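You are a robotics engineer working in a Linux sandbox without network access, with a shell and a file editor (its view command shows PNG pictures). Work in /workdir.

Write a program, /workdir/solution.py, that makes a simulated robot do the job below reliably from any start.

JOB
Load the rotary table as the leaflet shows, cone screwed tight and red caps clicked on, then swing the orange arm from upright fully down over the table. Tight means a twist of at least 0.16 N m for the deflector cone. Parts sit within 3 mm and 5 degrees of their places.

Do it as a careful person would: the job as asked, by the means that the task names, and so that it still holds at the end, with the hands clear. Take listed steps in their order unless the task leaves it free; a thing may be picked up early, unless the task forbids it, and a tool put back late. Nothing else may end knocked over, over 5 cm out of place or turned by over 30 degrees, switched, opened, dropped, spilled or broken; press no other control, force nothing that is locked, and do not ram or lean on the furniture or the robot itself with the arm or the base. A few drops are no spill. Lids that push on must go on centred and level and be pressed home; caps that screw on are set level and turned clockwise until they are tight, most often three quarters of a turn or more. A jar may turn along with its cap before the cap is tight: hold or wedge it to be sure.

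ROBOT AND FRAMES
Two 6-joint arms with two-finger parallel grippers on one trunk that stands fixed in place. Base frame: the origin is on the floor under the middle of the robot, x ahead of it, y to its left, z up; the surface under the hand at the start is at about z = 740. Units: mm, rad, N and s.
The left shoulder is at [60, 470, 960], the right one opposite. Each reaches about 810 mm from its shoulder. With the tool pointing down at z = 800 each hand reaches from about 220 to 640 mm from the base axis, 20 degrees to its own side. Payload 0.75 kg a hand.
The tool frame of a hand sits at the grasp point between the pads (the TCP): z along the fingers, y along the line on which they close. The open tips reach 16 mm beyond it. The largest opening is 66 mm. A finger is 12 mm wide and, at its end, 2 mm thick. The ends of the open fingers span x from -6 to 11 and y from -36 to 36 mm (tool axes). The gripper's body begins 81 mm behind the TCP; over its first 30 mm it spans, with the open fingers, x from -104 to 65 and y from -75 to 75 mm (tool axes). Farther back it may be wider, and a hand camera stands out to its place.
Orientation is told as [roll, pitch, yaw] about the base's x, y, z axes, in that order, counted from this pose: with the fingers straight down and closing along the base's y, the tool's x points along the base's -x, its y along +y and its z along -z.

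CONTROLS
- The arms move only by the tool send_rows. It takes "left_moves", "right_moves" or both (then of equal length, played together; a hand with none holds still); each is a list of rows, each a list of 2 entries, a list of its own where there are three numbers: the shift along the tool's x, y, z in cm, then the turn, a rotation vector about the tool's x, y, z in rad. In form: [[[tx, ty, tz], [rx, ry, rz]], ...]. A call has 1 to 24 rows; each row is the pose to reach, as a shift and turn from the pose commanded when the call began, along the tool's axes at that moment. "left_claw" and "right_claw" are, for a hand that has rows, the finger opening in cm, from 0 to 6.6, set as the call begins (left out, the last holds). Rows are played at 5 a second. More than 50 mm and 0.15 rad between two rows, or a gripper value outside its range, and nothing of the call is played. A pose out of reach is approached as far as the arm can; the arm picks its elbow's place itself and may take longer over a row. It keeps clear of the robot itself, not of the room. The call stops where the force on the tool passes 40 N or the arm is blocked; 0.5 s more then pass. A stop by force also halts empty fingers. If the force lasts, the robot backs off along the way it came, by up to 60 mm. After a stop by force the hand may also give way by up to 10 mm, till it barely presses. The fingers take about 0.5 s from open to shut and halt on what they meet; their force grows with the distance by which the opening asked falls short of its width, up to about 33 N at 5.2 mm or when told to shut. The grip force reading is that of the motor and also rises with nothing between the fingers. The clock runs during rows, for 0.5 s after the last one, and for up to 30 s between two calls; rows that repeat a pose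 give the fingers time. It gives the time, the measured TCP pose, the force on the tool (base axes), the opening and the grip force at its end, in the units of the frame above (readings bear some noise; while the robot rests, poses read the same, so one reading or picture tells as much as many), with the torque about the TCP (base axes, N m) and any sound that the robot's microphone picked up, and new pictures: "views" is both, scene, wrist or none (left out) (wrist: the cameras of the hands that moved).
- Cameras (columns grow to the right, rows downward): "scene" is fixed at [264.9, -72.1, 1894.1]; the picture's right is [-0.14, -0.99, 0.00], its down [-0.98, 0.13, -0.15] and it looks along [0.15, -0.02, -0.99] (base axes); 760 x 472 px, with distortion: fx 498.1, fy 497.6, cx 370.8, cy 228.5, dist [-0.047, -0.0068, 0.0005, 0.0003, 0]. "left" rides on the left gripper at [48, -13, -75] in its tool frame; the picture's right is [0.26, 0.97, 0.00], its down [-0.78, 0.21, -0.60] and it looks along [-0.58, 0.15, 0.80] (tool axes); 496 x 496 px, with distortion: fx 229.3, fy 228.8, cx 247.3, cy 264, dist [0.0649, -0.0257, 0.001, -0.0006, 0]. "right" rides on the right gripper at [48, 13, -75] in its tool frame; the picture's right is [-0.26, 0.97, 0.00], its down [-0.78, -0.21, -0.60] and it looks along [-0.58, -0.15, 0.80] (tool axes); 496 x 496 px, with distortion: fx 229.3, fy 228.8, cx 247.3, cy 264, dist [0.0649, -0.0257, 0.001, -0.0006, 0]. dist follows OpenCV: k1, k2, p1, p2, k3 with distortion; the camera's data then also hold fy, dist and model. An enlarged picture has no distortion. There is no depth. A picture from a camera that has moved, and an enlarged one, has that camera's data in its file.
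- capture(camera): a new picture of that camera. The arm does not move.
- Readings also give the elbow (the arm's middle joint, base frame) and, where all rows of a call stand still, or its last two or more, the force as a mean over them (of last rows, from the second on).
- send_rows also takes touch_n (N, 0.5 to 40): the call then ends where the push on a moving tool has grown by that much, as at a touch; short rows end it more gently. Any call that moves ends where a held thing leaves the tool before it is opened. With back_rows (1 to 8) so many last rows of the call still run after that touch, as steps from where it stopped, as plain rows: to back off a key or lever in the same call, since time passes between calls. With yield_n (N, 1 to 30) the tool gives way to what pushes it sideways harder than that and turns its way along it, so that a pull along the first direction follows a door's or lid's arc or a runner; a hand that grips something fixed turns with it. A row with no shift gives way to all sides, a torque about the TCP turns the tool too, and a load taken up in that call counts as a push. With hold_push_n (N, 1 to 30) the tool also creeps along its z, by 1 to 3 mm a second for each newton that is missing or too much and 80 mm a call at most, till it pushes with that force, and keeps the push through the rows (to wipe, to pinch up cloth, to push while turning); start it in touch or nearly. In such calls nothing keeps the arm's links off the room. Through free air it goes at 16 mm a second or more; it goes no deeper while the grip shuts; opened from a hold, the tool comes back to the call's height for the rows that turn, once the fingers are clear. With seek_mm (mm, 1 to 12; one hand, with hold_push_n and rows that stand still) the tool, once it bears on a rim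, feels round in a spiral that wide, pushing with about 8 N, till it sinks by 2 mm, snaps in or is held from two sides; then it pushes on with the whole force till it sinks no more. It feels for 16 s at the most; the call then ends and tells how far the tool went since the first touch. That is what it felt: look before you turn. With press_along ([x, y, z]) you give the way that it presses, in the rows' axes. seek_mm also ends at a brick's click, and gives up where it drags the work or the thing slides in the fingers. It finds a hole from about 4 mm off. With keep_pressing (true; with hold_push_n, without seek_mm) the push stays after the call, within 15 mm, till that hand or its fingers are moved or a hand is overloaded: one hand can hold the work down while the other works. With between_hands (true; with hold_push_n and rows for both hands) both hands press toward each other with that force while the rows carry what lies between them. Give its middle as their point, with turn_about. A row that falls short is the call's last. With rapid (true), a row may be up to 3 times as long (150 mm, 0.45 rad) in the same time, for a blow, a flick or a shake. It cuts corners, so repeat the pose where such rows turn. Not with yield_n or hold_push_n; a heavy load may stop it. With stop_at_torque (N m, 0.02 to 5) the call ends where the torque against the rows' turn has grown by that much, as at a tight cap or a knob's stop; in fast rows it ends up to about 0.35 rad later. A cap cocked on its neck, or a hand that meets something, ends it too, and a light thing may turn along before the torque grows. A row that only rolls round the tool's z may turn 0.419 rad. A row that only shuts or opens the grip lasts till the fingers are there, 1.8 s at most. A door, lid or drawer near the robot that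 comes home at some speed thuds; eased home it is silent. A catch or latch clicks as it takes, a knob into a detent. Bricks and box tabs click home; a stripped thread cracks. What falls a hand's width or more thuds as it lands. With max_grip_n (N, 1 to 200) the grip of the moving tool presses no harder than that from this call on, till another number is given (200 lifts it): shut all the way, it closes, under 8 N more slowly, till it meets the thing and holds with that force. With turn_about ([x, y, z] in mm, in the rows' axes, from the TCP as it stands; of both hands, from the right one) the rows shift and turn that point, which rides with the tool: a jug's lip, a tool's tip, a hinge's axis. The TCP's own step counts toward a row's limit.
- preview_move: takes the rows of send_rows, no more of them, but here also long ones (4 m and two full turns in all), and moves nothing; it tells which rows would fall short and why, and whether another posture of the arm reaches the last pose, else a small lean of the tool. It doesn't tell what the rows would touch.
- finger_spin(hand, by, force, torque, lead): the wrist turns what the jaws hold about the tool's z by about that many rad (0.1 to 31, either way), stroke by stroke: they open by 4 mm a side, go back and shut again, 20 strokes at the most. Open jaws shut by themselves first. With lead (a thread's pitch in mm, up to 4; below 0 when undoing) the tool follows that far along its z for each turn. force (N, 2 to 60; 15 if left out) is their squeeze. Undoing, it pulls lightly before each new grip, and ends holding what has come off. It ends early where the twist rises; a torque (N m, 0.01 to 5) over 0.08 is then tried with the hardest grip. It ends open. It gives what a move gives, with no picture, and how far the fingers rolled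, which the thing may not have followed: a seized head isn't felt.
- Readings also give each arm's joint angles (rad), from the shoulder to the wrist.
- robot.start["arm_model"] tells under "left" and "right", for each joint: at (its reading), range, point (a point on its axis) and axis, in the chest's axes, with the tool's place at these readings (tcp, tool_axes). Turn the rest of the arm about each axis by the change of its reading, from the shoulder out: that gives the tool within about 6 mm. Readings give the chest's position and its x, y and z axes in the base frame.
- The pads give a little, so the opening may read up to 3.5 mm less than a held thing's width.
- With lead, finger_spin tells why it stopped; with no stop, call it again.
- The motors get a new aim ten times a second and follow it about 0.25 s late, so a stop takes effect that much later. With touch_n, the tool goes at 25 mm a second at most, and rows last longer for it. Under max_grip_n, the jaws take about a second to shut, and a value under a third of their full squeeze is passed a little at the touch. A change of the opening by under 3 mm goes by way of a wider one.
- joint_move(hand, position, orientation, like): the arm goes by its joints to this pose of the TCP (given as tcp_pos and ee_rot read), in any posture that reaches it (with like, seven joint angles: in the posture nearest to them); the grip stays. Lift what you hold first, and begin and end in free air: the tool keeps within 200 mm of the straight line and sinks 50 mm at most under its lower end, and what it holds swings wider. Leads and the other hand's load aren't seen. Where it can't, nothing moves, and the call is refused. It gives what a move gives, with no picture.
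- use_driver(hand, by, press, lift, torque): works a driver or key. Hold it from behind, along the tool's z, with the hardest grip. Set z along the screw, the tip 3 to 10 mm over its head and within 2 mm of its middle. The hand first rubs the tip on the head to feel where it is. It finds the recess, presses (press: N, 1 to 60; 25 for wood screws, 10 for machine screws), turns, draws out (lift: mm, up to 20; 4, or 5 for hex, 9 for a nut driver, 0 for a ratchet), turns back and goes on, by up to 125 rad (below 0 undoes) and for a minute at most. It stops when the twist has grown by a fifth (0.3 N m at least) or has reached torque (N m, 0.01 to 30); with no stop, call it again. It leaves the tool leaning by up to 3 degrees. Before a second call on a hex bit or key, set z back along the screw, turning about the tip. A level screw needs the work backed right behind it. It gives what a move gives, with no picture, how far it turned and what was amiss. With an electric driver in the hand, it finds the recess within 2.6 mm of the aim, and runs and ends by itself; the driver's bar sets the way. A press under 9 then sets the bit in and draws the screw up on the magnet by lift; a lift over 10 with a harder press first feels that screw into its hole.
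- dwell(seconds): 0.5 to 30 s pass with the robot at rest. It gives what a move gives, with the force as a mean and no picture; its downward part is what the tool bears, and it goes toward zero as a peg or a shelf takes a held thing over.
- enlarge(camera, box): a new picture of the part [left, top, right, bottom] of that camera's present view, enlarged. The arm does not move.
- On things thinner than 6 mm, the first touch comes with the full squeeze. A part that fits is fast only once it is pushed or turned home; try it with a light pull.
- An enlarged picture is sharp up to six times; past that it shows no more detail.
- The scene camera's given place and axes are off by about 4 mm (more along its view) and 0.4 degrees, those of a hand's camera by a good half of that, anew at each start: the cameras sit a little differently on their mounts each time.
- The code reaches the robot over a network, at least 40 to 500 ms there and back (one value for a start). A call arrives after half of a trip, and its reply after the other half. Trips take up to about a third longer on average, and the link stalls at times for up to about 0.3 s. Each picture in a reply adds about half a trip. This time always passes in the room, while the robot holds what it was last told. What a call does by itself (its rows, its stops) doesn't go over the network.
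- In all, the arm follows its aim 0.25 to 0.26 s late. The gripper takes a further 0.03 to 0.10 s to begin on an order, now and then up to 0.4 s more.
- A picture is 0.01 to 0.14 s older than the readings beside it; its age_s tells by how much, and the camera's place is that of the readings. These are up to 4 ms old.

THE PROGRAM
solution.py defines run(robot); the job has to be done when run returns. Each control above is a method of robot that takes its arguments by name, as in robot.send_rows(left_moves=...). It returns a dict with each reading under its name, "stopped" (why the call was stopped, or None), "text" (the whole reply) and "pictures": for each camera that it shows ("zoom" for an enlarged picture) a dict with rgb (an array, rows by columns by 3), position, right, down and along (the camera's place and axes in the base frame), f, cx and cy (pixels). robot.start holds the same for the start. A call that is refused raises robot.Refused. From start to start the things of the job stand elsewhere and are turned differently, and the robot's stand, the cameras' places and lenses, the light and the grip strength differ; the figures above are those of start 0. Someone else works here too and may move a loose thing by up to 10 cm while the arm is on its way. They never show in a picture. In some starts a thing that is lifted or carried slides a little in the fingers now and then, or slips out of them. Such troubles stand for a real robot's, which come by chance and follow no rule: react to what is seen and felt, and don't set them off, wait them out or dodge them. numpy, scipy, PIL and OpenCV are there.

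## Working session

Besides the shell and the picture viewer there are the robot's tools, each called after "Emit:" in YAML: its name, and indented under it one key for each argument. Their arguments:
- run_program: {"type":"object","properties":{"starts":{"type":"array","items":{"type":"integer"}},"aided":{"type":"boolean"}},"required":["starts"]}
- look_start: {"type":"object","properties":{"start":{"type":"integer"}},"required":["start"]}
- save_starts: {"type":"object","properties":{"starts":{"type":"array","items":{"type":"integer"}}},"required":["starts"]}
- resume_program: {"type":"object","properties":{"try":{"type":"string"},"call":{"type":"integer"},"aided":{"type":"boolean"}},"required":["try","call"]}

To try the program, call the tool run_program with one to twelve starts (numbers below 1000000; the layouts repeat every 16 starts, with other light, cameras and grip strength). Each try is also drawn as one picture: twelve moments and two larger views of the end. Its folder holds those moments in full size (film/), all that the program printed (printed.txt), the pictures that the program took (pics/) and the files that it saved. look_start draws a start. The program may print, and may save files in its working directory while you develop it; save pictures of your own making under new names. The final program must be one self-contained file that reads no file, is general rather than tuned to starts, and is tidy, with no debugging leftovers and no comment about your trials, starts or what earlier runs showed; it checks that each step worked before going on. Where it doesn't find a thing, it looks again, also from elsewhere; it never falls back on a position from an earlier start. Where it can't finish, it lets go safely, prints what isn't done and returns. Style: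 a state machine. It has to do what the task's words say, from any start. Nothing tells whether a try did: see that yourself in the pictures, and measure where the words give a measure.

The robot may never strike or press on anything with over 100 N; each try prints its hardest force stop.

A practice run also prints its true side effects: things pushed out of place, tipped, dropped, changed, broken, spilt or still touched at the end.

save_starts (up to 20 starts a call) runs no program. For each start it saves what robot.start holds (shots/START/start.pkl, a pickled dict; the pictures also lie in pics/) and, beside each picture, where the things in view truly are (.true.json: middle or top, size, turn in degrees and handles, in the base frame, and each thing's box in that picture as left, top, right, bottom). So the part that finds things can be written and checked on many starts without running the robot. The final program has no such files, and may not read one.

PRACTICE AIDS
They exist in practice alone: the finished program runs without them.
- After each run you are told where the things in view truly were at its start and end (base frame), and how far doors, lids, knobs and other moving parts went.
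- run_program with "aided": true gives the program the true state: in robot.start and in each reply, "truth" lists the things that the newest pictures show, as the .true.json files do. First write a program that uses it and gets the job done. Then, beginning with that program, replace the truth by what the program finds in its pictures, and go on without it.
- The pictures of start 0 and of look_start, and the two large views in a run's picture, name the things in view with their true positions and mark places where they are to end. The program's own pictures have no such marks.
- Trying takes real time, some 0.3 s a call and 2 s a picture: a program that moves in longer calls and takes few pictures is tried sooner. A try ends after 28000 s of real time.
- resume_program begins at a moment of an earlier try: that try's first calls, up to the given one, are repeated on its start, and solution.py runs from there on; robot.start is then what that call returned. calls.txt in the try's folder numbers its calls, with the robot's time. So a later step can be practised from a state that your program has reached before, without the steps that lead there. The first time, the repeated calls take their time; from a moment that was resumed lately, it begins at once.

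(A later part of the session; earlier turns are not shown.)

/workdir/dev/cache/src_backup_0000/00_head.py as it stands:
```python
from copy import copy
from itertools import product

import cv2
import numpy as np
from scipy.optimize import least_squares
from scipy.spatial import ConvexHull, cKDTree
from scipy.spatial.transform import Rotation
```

```bash
cd /workdir; wc -l src/*.py; ls dev runs
```

```text
     8 src/00_head.py
   138 src/10_kinematics.py
   311 src/20_edges.py
    97 src/30_things.py
   103 src/35_parts.py
    72 src/40_room.py
   138 src/45_world.py
   204 src/47_finding.py
   273 src/50_arm.py
    99 src/55_route.py
   260 src/60_grasps.py
    99 src/65_looking.py
   141 src/70_setup.py
   163 src/80_handling.py
   347 src/90_job.py
  2453 total
dev:
__pycache__
build.py
cache
cal1.py
cal2.py
det.py
diag.py
diag2.py
exp.py
geo.py
hooks.py
lib.py
plan.py
rec.py
rigfit.py
servo.py
t1.py
t10.py
t11.py
t12.py
t13.py
t14.py
t15.py
t16.py
t17.py
t18.py
t19.py
t2.py
t20.py
t3.py
t4.py
t5.py
t6.py
t7.py
t8.py
t9.py
x_hull.py
x_servo.py

runs:
002_start14
003_start4
004_start0
004_start1
004_start4
005_start4
006_start0
007_start0
007_start7
008_start0
009_start0
010_start0
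011_start0
012_start0
012_start1
012_start10
012_start11
012_start2
012_start3
012_start4
012_start5
012_start6
012_start7
012_start8
012_start9
013_start12
013_start13
013_start14
013_start15
014_start4
014_start9
015_start9
016_start9
017_start2
018_start2
```

```bash
cd /workdir; cat src/00_head.py src/10_kinematics.py src/50_arm.py
```

```text
from copy import copy
from itertools import islice, product

import cv2
import numpy as np
from scipy.optimize import least_squares
from scipy.spatial import ConvexHull, cKDTree
from scipy.spatial.transform import Rotation
# ---------------------------------------------------------------- poses

DOWN = np.diag([-1.0, 1.0, -1.0])  # tool axes with the fingers straight down
UP = np.array([0.0, 0.0, 1.0])


def rot(vector):
    return Rotation.from_rotvec(np.asarray(vector, float)).as_matrix()


def rotvec(matrix):
    return Rotation.from_matrix(matrix).as_rotvec()


def pose(matrix=None, position=(0, 0, 0)):
    out = np.eye(4)
    if matrix is not None:
        out[:3, :3] = matrix
    out[:3, 3] = position
    return out


def inverse(t):
    return pose(t[:3, :3].T, -t[:3, :3].T @ t[:3, 3])


def apply(t, points):
    return np.asarray(points, float) @ t[:3, :3].T + t[:3, 3]


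def shifted(t, shift):
    return pose(t[:3, :3], t[:3, 3] + shift)


def unit(v):
    v = np.asarray(v, float)
    return v / np.maximum(np.linalg.norm(v, axis=-1, keepdims=True), 1e-12)


def turn_between(a, b):
    """The shortest turn that takes direction a to direction b."""
    a, b = unit(a), unit(b)
    axis = np.cross(a, b)
    if np.linalg.norm(axis) < 1e-9:
        return np.eye(3) if a @ b > 0 else rot(np.pi * unit(np.cross(a, [0.6, 0.7, 0.3])))
    return rot(unit(axis) * np.arctan2(np.linalg.norm(axis), a @ b))


def blend(a, b, share):
    turn = rot(share * rotvec(b[:3, :3] @ a[:3, :3].T))
    return pose(turn @ a[:3, :3], a[:3, 3] + share * (b[:3, 3] - a[:3, 3]))


def gap(a, b):
    """Distance and angle between two poses."""
    cosine = (np.trace(a[:3, :3].T @ b[:3, :3]) - 1) / 2
    return np.linalg.norm(a[:3, 3] - b[:3, 3]), np.arccos(np.clip(cosine, -1, 1))


def wrap(angle):
    return (angle + np.pi) % (2 * np.pi) - np.pi


def about_z(a):
    c, s = np.cos(a), np.sin(a)
    return np.array([[c, -s, 0], [s, c, 0], [0, 0, 1.0]])


def about_y(a):
    c, s = np.cos(a), np.sin(a)
    return np.array([[c, 0, s], [0, 1.0, 0], [-s, 0, c]])


def hand_axes(yaw, lean=0.0):
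    """Tool axes for a heading; with lean > 0 the fingers point forward along it."""
    return about_z(yaw) @ about_y(-lean) @ DOWN


# ---------------------------------------------------------------- kinematics

UPPER_ARM = np.array([59.55, 0.0, 300.0])
FOREARM = 300.0
WRIST_TO_TCP = 199.7
JOINT_LOW = np.array([-3.054, -1.815, 0.035, -3.054, -1.833, -3.054])
JOINT_HIGH = np.array([3.054, 1.222, 3.107, 3.054, 2.199, 3.054])
SHOULDER = {"left": np.array([60.0, 470.0, 960.0]), "right": np.array([60.0, -470.0, 960.0])}
JOINT_SIGN = {"left": np.array([-1, 1, 1, -1, 1, -1.0]), "right": np.ones(6)}


def chain(side, q):
    """Tool pose, and a point on and the direction of each joint's axis."""
    r1 = about_z(q[0])
    r2 = r1 @ about_y(q[1])
    r3 = r2 @ about_y(q[2])
    r4 = r3 @ about_z(q[3])
    r5 = r4 @ about_y(q[4])
    shoulder = SHOULDER[side]
    elbow = shoulder + r2 @ UPPER_ARM
    wrist = elbow + r3[:, 2] * FOREARM
    tool = pose(r5 @ about_z(q[5]), wrist + r5[:, 2] * WRIST_TO_TCP)
    points = np.array([shoulder, shoulder, elbow, wrist, wrist, wrist])
    axes = np.array([UP, r1[:, 1], r1[:, 1], r3[:, 2], r4[:, 1], r5[:, 2]])
    return tool, points, axes


def forward(side, q):
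    return chain(side, q)[0]


def jacobian(side, q, point=None):
    tool, points, axes = chain(side, q)
    point = tool[:3, 3] if point is None else point
    return np.vstack([np.cross(axes, point - points).T, axes.T])


def solve_joints(side, tool, near=None):
    """Elbow-up joint angles for a tool pose, or None where it is out of reach."""
    wrist = tool[:3, 3] - tool[:3, 2] * WRIST_TO_TCP - SHOULDER[side]
    upper, span = np.linalg.norm(UPPER_ARM), np.linalg.norm(wrist)
    cosine = (span ** 2 - upper ** 2 - FOREARM ** 2) / (2 * upper * FOREARM)
    if abs(cosine) >= 1:
        return None
    bend, crank = np.arccos(cosine), np.arctan2(UPPER_ARM[0], UPPER_ARM[2])
    q1 = np.arctan2(wrist[1], wrist[0])
    q2 = (np.arctan2(np.hypot(wrist[0], wrist[1]), wrist[2]) - crank
          - np.arctan2(FOREARM * np.sin(bend), upper + FOREARM * np.cos(bend)))
    q3 = bend + crank
    m = (about_z(q1) @ about_y(q2 + q3)).T @ tool[:3, :3]
    q = np.array([q1, q2, q3, np.arctan2(m[1, 2], m[0, 2]), np.arccos(np.clip(m[2, 2], -1, 1)),
                  np.arctan2(m[2, 1], -m[2, 0])])
    if abs(q[3] - (0.0 if near is None else near[3])) > np.pi / 2:
        q[3:] = wrap(q[3] + np.pi), -q[4], wrap(q[5] + np.pi)
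    return q


def joint_room(q):
    """How far the nearest joint is from the end of its range."""
    return min((q - JOINT_LOW).min(), (JOINT_HIGH - q).min())
# ---------------------------------------------------------------- the arms

JOINT_STIFFNESS = np.array([43.0, 265.0, 227.0, 10.0, 37.0, 10.4])  # N m per rad
SAG_PER_TORQUE = np.array([0.0, 2.45, 1.9, 10.0, 3.0, 0.0]) * 1e-3
DEAD_BAND = np.array([2.5, 4.0, 7.0, 3.0, 4.0, 4.3]) * 1e-3
DEAD_BAND_PER_TORQUE = np.array([0.0, 1.25, 0.0, 0.0, 0.0, 0.0]) * 1e-3
FULL_OPENING = 66.0

# Calibration: joint offsets, shift of the shoulder, shift and turn of the camera on its mount.
CALIBRATION_SIGMA = np.r_[[0.02] * 3, [0.06] * 3, 10.0, 10.0, 2.0, [2.0] * 3, [0.004] * 3]


class Trouble(Exception):
    """A step did not go as it should."""


class Link:
    """The robot, with its newest readings and the sounds so far kept."""

    def __init__(self, robot):
        self.robot = robot
        self.readings = dict(robot.start)
        self.heard = ""

    def call(self, control, **arguments):
        try:
            reply = getattr(self.robot, control)(**arguments)
        except self.robot.Refused as refusal:
            raise Trouble(f"{control} was refused: {refusal}") from None
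        if "time" in reply:
            self.readings = reply
            self.heard += str(reply.get("heard") or "")
        return reply

    def picture(self, camera, window=None):
        if window is None:
            return View(self.call("capture", camera=camera)["pictures"][camera])
        return View(self.call("enlarge", camera=camera, box=[int(v) for v in window])["pictures"]["zoom"])


def gravity_torque(side, q):
    tool, points, axes = chain(side, q)
    bodies = [(1, 0.8, points[1] + 0.68 * (points[2] - points[1])),
              (2, 0.75, points[2] + 0.52 * (points[3] - points[2])),
              (4, 0.1, points[4] + 45 * tool[:3, 2]), (5, 0.85, apply(tool, [-12, 0, -95]))]
    torque = np.zeros(6)
    for last, mass, centre in bodies:
        arm = centre - points
        torque += 9.81e-3 * mass * (arm[:, 0] * axes[:, 1] - arm[:, 1] * axes[:, 0]) * (np.arange(6) <= last)
    return torque


class Arm:
    """One arm. Poses are true poses in the world; q are motor angles."""

    def __init__(self, link, side):
        self.link, self.side = link, side
        self.lens = View(link.readings["pictures"][side])
        self.calibration = np.zeros(15)
        self.sightings = []
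        self.command = None
        self.adrift = True  # whether the command is only roughly known, as after a stop
        self.heading = np.zeros(6)  # the side of its dead band that each joint last moved to
        self.opening = FULL_OPENING

    # What is read

    def read(self, name):
        return self.link.readings[f"{self.side}_{name}"]

    def read_pose(self):
        return pose(Rotation.from_euler("xyz", self.read("ee_rot")).as_matrix() @ DOWN, self.read("tcp_pos"))

    @property
    def q(self):
        coarse = np.delete(self.read("joint angles"), 2) * JOINT_SIGN[self.side]
        fine = solve_joints(self.side, self.read_pose(), coarse)
        return fine if fine is not None and np.abs(fine - coarse).max() < 0.02 else coarse

    @property
    def width(self):
        return self.read("gripper_width")

    # Calibration

    def tool(self, q=None, calibration=None):
        c = self.calibration if calibration is None else calibration
        return shifted(forward(self.side, (self.q if q is None else q) + c[:6]), c[6:9])

    def mount(self, calibration=None):
        c = self.calibration if calibration is None else calibration
        return pose(rot(c[12:]), c[9:12]) @ nominal_mount(self.side)

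    def joints(self, tool, near=None):
        """Motor angles that put the tool at a pose, or None."""
        q = solve_joints(self.side, shifted(tool, -self.calibration[6:9]), near)
        if q is None or joint_room(q - self.calibration[:6]) < 0.01 or q[2] < 0.35:
            return None
        return q - self.calibration[:6]

    def learn(self, q, table, fit):
        """Takes in one sighting of the rotary table and fits the calibration anew."""
        noise = fit.spread + np.diag([0.3, 0.3, 0.3, 0.0012, 0.0012, 0.001]) ** 2
        self.sightings.append((q, inverse(table), fit.placed, np.linalg.cholesky(np.linalg.inv(noise)).T))
        self.sightings = self.sightings[:8] + self.sightings[8:][-8:]

        def misfit(x):
            c = x * CALIBRATION_SIGMA
            mount, errors = self.mount(c), [x]
            for angles, to_table, placed, weight in self.sightings:
                error = to_table @ self.tool(angles, c) @ mount @ placed
                errors.append(weight @ np.r_[error[:3, 3], rotvec(error[:3, :3])])
            return np.concatenate(errors)

        x = least_squares(misfit, self.calibration / CALIBRATION_SIGMA, loss="soft_l1", f_scale=2.5,
                          max_nfev=12, xtol=1e-3).x
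        self.calibration = x * CALIBRATION_SIGMA

    # Looking

    def look(self, points=None, zoom=4.0):
        """A picture from the hand, enlarged round the given world points; its eye is the true one."""
        window = None
        eye = self.tool() @ self.mount()
        if points is not None:
            pixels = np.clip(self.lens.pixels(apply(inverse(eye), points)), 0, self.lens.size)
            low, high = pixels.min(0), pixels.max(0)
            half = max((high - low).max(), self.lens.size[0] / zoom) / 2
            if half < 0.4 * self.lens.size[0]:
                middle = np.clip((low + high) / 2, half, self.lens.size - half)
                window = np.r_[middle - half, middle + half]
        view = self.link.picture(self.side, window)
        read = solve_joints(self.side, view.eye @ inverse(nominal_mount(self.side)), self.q)
        view.q = self.q if read is None or np.abs(read - self.q).max() > 0.03 else (read + self.q) / 2
        view.tool = self.tool(view.q)
        view.eye = view.tool @ self.mount()
        view.fingers = [hull.moved(inverse(self.mount())) for hull in finger_hulls(self.width)]
        return view

    # Moving

    def jump(self, q):
        """Goes to a posture by the robot's own joint move, which also sets the command anew."""
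        target = forward(self.side, q)
        reply = self.link.call("joint_move", hand=self.side, position=target[:3, 3].tolist(),
                               orientation=Rotation.from_matrix(target[:3, :3] @ DOWN).as_euler("xyz").tolist(),
                               like=np.insert(q * JOINT_SIGN[self.side], 2, 0.0).tolist())
        self.command, self.heading, self.adrift = target, np.zeros(6), False
        if reply["stopped"]:
            self.halted()
            raise Trouble(reply["stopped"])

    def halted(self):
        self.command, self.heading, self.adrift = self.read_pose(), np.zeros(6), True

    def anchor(self):
        """Makes the command known again after a stop. The hand must be in free air."""
        if self.adrift:
            q = self.q
            try:
                self.jump(q + self.lead(q, np.zeros(6)))
            except Trouble:
                self.command = forward(self.side, self.q + self.lead(self.q, self.heading))

    def send(self, commands, opening=None, turn=0.145, **options):
        """Plays commanded poses as rows that turn by no more than told. Returns why it was stopped, or None."""
        rows = []
        for target in commands:
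            last = rows[-1] if rows else self.command
            distance, angle = gap(last, target)
            parts = int(max(distance / 48, angle / turn)) + 1
            rows += [blend(last, target, (k + 1) / parts) for k in range(parts)]
        if opening is not None:
            self.opening = float(np.clip(opening, 0, FULL_OPENING))
            options[f"{self.side}_claw"] = self.opening / 10
        for first in range(0, len(rows), 24):
            chunk = rows[first:first + 24]
            steps = [inverse(self.command) @ target for target in chunk]
            options[f"{self.side}_moves"] = [[(s[:3, 3] / 10).tolist(), rotvec(s[:3, :3]).tolist()] for s in steps]
            reply = self.link.call("send_rows", **options)
            if reply["stopped"]:
                self.halted()
                return reply["stopped"]
            self.command = pose(rot(rotvec(chunk[-1][:3, :3])), chunk[-1][:3, 3])
        return None

    def lead(self, q, heading):
        """How far the command must lie from q for the joints to come to rest there."""
        torque = gravity_torque(self.side, q)
        return heading * (DEAD_BAND + DEAD_BAND_PER_TORQUE * np.abs(torque)) - SAG_PER_TORQUE * torque

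    def follow(self, path, speed=200.0, opening=None, trim=False, push=None, rest=0, **options):
        """Goes through motor postures, making up for sag and friction.

        With trim, what the readings show beyond that is made up for too. push is a force in N and
        the world point where it acts; it is built up at the last posture.
        """
        start = self.q
        nodes = np.array([start] + list(path))
        tools = [forward(self.side, q) for q in nodes]
        lengths = [max(d, 330 * a, 150 * np.abs(dq).max(), 1e-3)
                   for (d, a), dq in zip(map(gap, tools, tools[1:]), np.diff(nodes, axis=0))]
        marks = np.r_[0, np.cumsum(np.divide(lengths, speed))]
        count = int(np.ceil(marks[-1] / 0.2))
        shares = np.r_[0.4, [1.0] * (count - 1), 0.5, 0.2] if count > 2 else np.ones(count)
        spots = np.cumsum(shares) / shares.sum() * marks[-1]
        postures = np.stack([np.interp(spots, marks, nodes[:, j]) for j in range(6)], 1)
        commanded = solve_joints(self.side, self.command, start)
        extra = np.zeros(6)
        if trim and commanded is not None:
            extra = np.clip(commanded - start - self.lead(start, self.heading), -0.012, 0.012)
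        commands, before = [], start
        for q in postures:
            self.heading = np.clip(self.heading + (q - before) / 0.0008, -1, 1)
            extra = extra * np.exp(-np.abs(q - before) / 0.08)
            aim, before = q + self.lead(q, self.heading) + extra, q
            commands.append(aim)
        if push is not None:
            force, point = push
            local = apply(tools[-1] @ inverse(self.tool(before)), point)
            bend = jacobian(self.side, before, local)[:3].T @ force / 1000 / JOINT_STIFFNESS
            count = int(np.ceil(np.linalg.norm(force) / 5))
            self.heading = np.clip(self.heading + bend / 0.0008, -1, 1)
            commands += [before + self.lead(before, self.heading) + bend * (k + 1) / count for k in range(count)]
        commands += commands[-1:] * rest
        return self.send([forward(self.side, q) for q in commands], opening, **options)

    def line_to(self, target, start=None, near=None, step=12.0):
        """Motor postures along a straight line to a pose, or None."""
        start = self.tool() if start is None else start
        near = self.q if near is None else near
        distance, angle = gap(start, target)
        count = int(max(distance / step, angle / 0.1)) + 1
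        path = []
        for k in range(count):
            q = self.joints(blend(start, target, (k + 1) / count), near)
            if q is None or np.abs(q - near).max() > 0.9:
                return None
            path.append(q)
            near = q
        return path

    def move(self, target, speed=80.0, **options):
        path = self.line_to(target)
        if path is None:
            raise Trouble("a pose is out of reach")
        stopped = self.follow(path, speed, **options)
        if stopped:
            raise Trouble(stopped)

    def come_in(self, target, way, halts, speed):
        """Comes up to a pose from a direction, halting at the given distances to mend the aim."""
        for distance in halts:
            self.move(shifted(target, distance * unit(way)), speed, trim=True, rest=1)

    def press(self, force, point):
        """Presses down at a world point, from where the tool is."""
        stopped = self.follow([self.q], 30.0, push=(-force * UP, point), rest=1)
        if stopped:
            raise Trouble(stopped)

    def roll(self, angle, step, **options):
        """Turns the hand about its own axis, by step a row. Returns why it was stopped, or None."""
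        turns = np.linspace(0, angle, int(abs(angle) / step) + 2)[1:]
        return self.send([self.command @ pose(about_z(turn)) for turn in turns], turn=0.41, **options)

    def grip(self, force=200.0):
        self.send([self.command] * (3 if force > 33 else 5), 0.0, max_grip_n=force)

    def let_go(self, opening):
        """Takes the strain off what is held and opens the fingers."""
        self.follow([self.q], 30.0)
        self.send([self.command] * 3, opening)
```

```bash
cd /workdir; cat dev/x_servo.py dev/servo.py dev/hooks.py dev/build.py dev/lib.py
```

```text
def run(robot):
    robot=_rec.Rec(robot); link=Link(robot); arms=[Arm(link,s) for s in ('left','right')]
    base={'left':solve_joints('left',pose(hand_axes(0.9,.85),[600,480,900])),'right':solve_joints('right',pose(hand_axes(0,.1),[520,-520,900]))}
    for a in arms: a.jump(base[a.side])
    def go(offs):
        kw={}
        for a in arms:
            T=[forward(a.side,base[a.side]+o) for o in offs]; st=[inverse(a.command)@t for t in T]; a.command=T[-1]
            kw[a.side+'_moves']=[[(s[:3,3]/10).tolist(),rotvec(s[:3,:3]).tolist()] for s in st]
        link.call('send_rows',**kw)
    one=np.array([1,1,1,1,-1,-1.])*1e-3; x=0
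    for d in (1,-1):
        for i in range(36): x+=2.5*d; go([x*one])
    for size,rows in ((8,1),(16,1),(16,3),(40,2),(40,4),(40,8)):
        for d in (1,1,1,1,1,-1,-1,-1,-1,-1):
            if size==40: d=d
            go([(x-d*0+d*size*(k+1)/rows)*one*[1,-1,1,1,1,1] for k in range(rows)]); x+=d*size
    for i in range(3): link.call('dwell',seconds=1.0)
from lib import *
def series(d):
    """per side: list of dict(n, cmds [rows x 6], q before, q after, kw, reply)"""
    R=rec.load(d); out={'left':[],'right':[]}; cmd={}; last=R[0][3]
    def fq(r,s):
        c=rq(r,s); f=solve_joints(s,rpose(r,s),c); return f if f is not None and np.abs(f-c).max()<.02 else c
    for n,name,kw,r,t in R[1:]:
        if name=='joint_move':
            cmd[kw['hand']]=pose(Rotation.from_euler('xyz',kw['orientation']).as_matrix()@DOWN,kw['position'])
        if name=='send_rows':
            s='left' if 'left_moves' in kw else 'right'
            if cmd.get(s) is not None:
                T=[cmd[s]@pose(rot(b),np.array(a)*10) for a,b in kw[s+'_moves']]; q0=fq(last,s); q1=fq(r,s)
                Q=[solve_joints(s,x,q1) for x in [cmd[s]]+T]
                cmd[s]=None if r['stopped'] else T[-1]
                if not r['stopped'] and all(x is not None for x in Q): out[s].append(dict(n=n,Q=np.array(Q),q0=q0,q1=q1,kw=kw,r=r,dt=r['time']-last['time']))
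        if 'time' in r: last=r
    return out
if __name__=='__main__':
    S=series(sys.argv[1]); a,b=int(sys.argv[2]),int(sys.argv[3]); np.set_printoptions(precision=1,suppress=True,linewidth=220,formatter={'float':'{:6.1f}'.format})
    for s in S:
        for e in S[s]:
            if a<=e['n']<=b: print(s[0],e['n'],'dcmd',np.clip(1e3*(e['Q'][-1]-e['Q'][0]),-999,999),'dq',np.clip(1e3*(e['q1']-e['q0']),-999,999),'lag',1e3*(e['Q'][-1]-e['q1']),'g',gravity_torque(s,e['q1'])[1:5])
# Dev only: logging, overlays and snapshots. Executed inside the program's namespace.
import pickle as _pk, os as _os, time as _tm, io as _io, traceback as _tb, glob as _gl
import rec as _rec
np.set_printoptions(precision=2,suppress=True,linewidth=200)
_S={'f':None,'rec':None,'job':None,'t0':_tm.time()}
_G=globals()
def log(*a):
    if _S['f'] is None: print(*a); return
    j=_S['job']; a=[round(float(x),2) if isinstance(x,(float,np.floating)) else x for x in a]
    _S['f'].write('[%d %.0f] '%(_S['rec'].n,j.link.readings.get('time',0) if j else 0)+' '.join(map(str,a))+'\n'); _S['f'].flush()
def overlay(view,items,name=None):
    im=np.ascontiguousarray(view.rgb.astype(np.uint8)[:,:,::-1])
    for outline,placed,hulls,c in items:
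        e,px,n=in_picture(view,outline(inverse(placed)[:3,3]),placed,hulls)
        for p in px: cv2.circle(im,(int(p[0]*16),int(p[1]*16)),9,c,-1,cv2.LINE_AA,4)
    if name and _S['f']:
        _os.makedirs('ov',exist_ok=True); cv2.imwrite('ov/%04d_%s.jpg'%(_S['rec'].n,name.replace(' ','')),im,[1,88])
    _S['im']=im
    return im
def _rig(p):
    j=_S['job']; return p-j.world.table[:3,3] if j and j.world else p
def note(kind,*a):
    if kind=='sight':
        side,view,fit,table,good=a; E=inverse(table)@view.eye@fit.placed
        log('sight',side,'share %.2f n %d'%(fit.share,fit.count),good,'err',E[:3,3],np.degrees(rotvec(E[:3,:3])))
    elif kind in ('locate','askew','in hand','on slot'):
        view,old,new,hulls=a; d=new.middle-old.middle
        if kind=='in hand': d=view.tool[:3,:3].T@d
        log('  '+kind,old.shape.name,'score %.2f'%new.score,'at',_rig(new.middle).round(1),'moved',d,'turn %.1f'%np.degrees(np.arccos(min(1,old.placed[:3,2]@new.placed[:3,2]))),'tilt %.1f'%np.degrees(new.tilt),'zoom %.1f'%(view.focal[0]/229))
        overlay(view,[(new.shape.outline,inverse(view.eye)@new.placed,hulls,(0,255,0))],kind)
    elif kind=='offset':
        view,edges,fit,hulls,offset=a; log('  offset',offset,'share %.2f n %d'%(fit.share,fit.count))
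        overlay(view,[(lambda e:edges,fit.placed,hulls,(255,0,255))],kind)
    elif kind=='lever':
        view,fit,angles,score=a; log('  lever',angles,'share %.2f'%fit.share,score); overlay(view,[(lever_outline,fit.placed,view.fingers,(0,255,0))],kind)
    else: log('  '+kind,*a)
def _named():
    d={('shape',s.name):s for s in (ARBOR,CAP,CONE,SMALL_GEAR,LARGE_GEAR,SOCKET,HUB)}
    d.update({('fix',f.name):f for f in FIXTURES}); d.update({('grip',s.name,i):g for s in GRIPS for i,g in enumerate(GRIPS[s])}); return d
def _make(name): return object.__new__(_G[name])
def dump(obj,path):
    ids={id(v):k for k,v in _named().items()}; seen={}
    class P(_pk.Pickler):
        def persistent_id(s,o):
            if o is _make: return ('make',)
            if isinstance(o,_rec.Rec): return ('robot',)
            return ids.get(id(o))
        def reducer_override(s,o):
            t=type(o)
            if not isinstance(o,type) and _G.get(t.__name__) is t and t.__module__==Job.__module__:
                d=dict(o.__dict__)
                if t is View: d.update(rgb=None,free=None,layers={})
                if t is Link: d['readings']={k:v for k,v in o.readings.items() if k!='pictures'}
                return _make,(t.__name__,),d
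            return NotImplemented
    with open(path,'wb') as f: P(f,4).dump(obj)
def undump(path,robot=None):
    named=_named()
    class U(_pk.Unpickler):
        def persistent_load(s,k): return _make if k==('make',) else robot if k==('robot',) else named[k]
    return U(open(path,'rb')).load()
RESUME=None
def run(robot):
    robot=_S['rec']=_rec.Rec(robot); _S['f']=open('log.txt','a'); _os.makedirs('snap',exist_ok=True)
    _G['print']=lambda *a:(log('!!',*a),sys.stdout.write(' '.join(map(str,a))[:110]+'\n'))
    if RESUME: job,name=undump(RESUME,robot); job.link.readings=dict(robot.start); state=getattr(job,name)
    else: job=Job(robot); state=job.prepare
    _S['job']=job; k=0
    while state:
        k+=1; dump((job,state.__name__),'snap/%04d_%03d_%s.pkl'%(robot.n,k,state.__name__)); m=job.move; t=_tm.process_time()
        extra=''
        if state==job.approach: extra='%s %s at %s tilt %.0f -> %s cost %.1f room %.1f lean %.2f%s'%(m.arm.side,m.part.shape.name,_rig(m.part.middle).round(),np.degrees(m.part.tilt),('slot' if m.slot.guide else 'STOP')+str(_rig(m.slot.placed[:3,3]).round()),m.cost,m.pick.room,np.arctan2(*(-m.grip.held[[0,2],2])),'' if m.grip in GRIPS[m.part.shape] else ' TIGHT')
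        log(state.__name__.upper(),extra); was=state
        try: state=job.step(state)
        except Exception: log(_tb.format_exc()); sys.stdout.write(_tb.format_exc()[-600:]); break
        if _tm.process_time()-t>4: log('  cpu %.0f'%(_tm.process_time()-t))
        if was.__name__ in ('prepare','survey','sweep') and job.world: log('  missing',[s.name for s in job.world.missing()],'low',[(p.shape.name,round(float(p.score),2),_rig(p.middle).round().tolist()) for p in sorted(job.world.loose(),key=lambda p:p.score)[:3]])
        if _os.path.exists('/workdir/STOP'): break
    log('real time %.0f'%(_tm.time()-_S['t0']))
"""python3 dev/build.py [dev|final]: writes solution.py from the source parts."""
import sys,glob,re,ast
mode=sys.argv[1]
src='\n\n'.join(open(f).read().strip('\n')+'\n' for f in sorted(glob.glob('/workdir/src/*.py')))
if mode=='final':
    tree=ast.parse(src); lines=src.split('\n'); drop=set()
    for n in ast.walk(tree):
        if isinstance(n,ast.Expr) and isinstance(n.value,ast.Call) and getattr(n.value.func,'id','')=='note': drop|=set(range(n.lineno-1,n.end_lineno))
    src='\n'.join(l for i,l in enumerate(lines) if i not in drop); ast.parse(src); assert 'note(' not in src
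else:
    src+='\n\nimport sys; sys.path.insert(0,"/workdir/dev")\nexec(open("/workdir/dev/hooks.py").read())\n'
    if len(sys.argv)>2: src+=open(sys.argv[2]).read()
open('/workdir/solution.py','w').write(src); print(len(src.split('\n')),'lines')
"""Dev: loads all source parts and the hooks into one namespace."""
import glob, sys
sys.path.insert(0,'/workdir/dev')
for _f in sorted(glob.glob('/workdir/src/*.py'))+['/workdir/dev/hooks.py']:
    exec(compile(open(_f).read(), _f, 'exec'))
import rec, lib as _lib
def rpose(r,side): return pose(Rotation.from_euler('xyz',r[side+'_ee_rot']).as_matrix()@DOWN, r[side+'_tcp_pos'])
def rq(r,side): return np.delete(r[side+'_joint angles'],2)*JOINT_SIGN[side]
class Replay:
    """Offline robot: answers picture calls with the next recorded picture."""
    class Refused(Exception): pass
    def __init__(s,d,n): s.d=d; s.R=rec.load(d); s.n=n
    def __getattr__(s,name):
        def call(**kw):
            while True:
                s.n+=1; e=s.R[s.n]
                if e[1]==name or {e[1],name}=={'capture','enlarge'}: break
            r=dict(e[3]); r['pictures']={c:rec.pic(s.d,e,c) for c in r['pictures']}
            if r['pictures']: p=list(r['pictures'].values())[0]; r['pictures']={k:p for k in ('zoom','left','right','scene')}
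            return r
        return call
def snap(d,n,name=''):
    f=sorted(glob.glob('%s/snap/%04d_*%s.pkl'%(d,n,name)))[-1]; job,state=undump(f,Replay(d,n)); _lib._S['job']=job; return job
```

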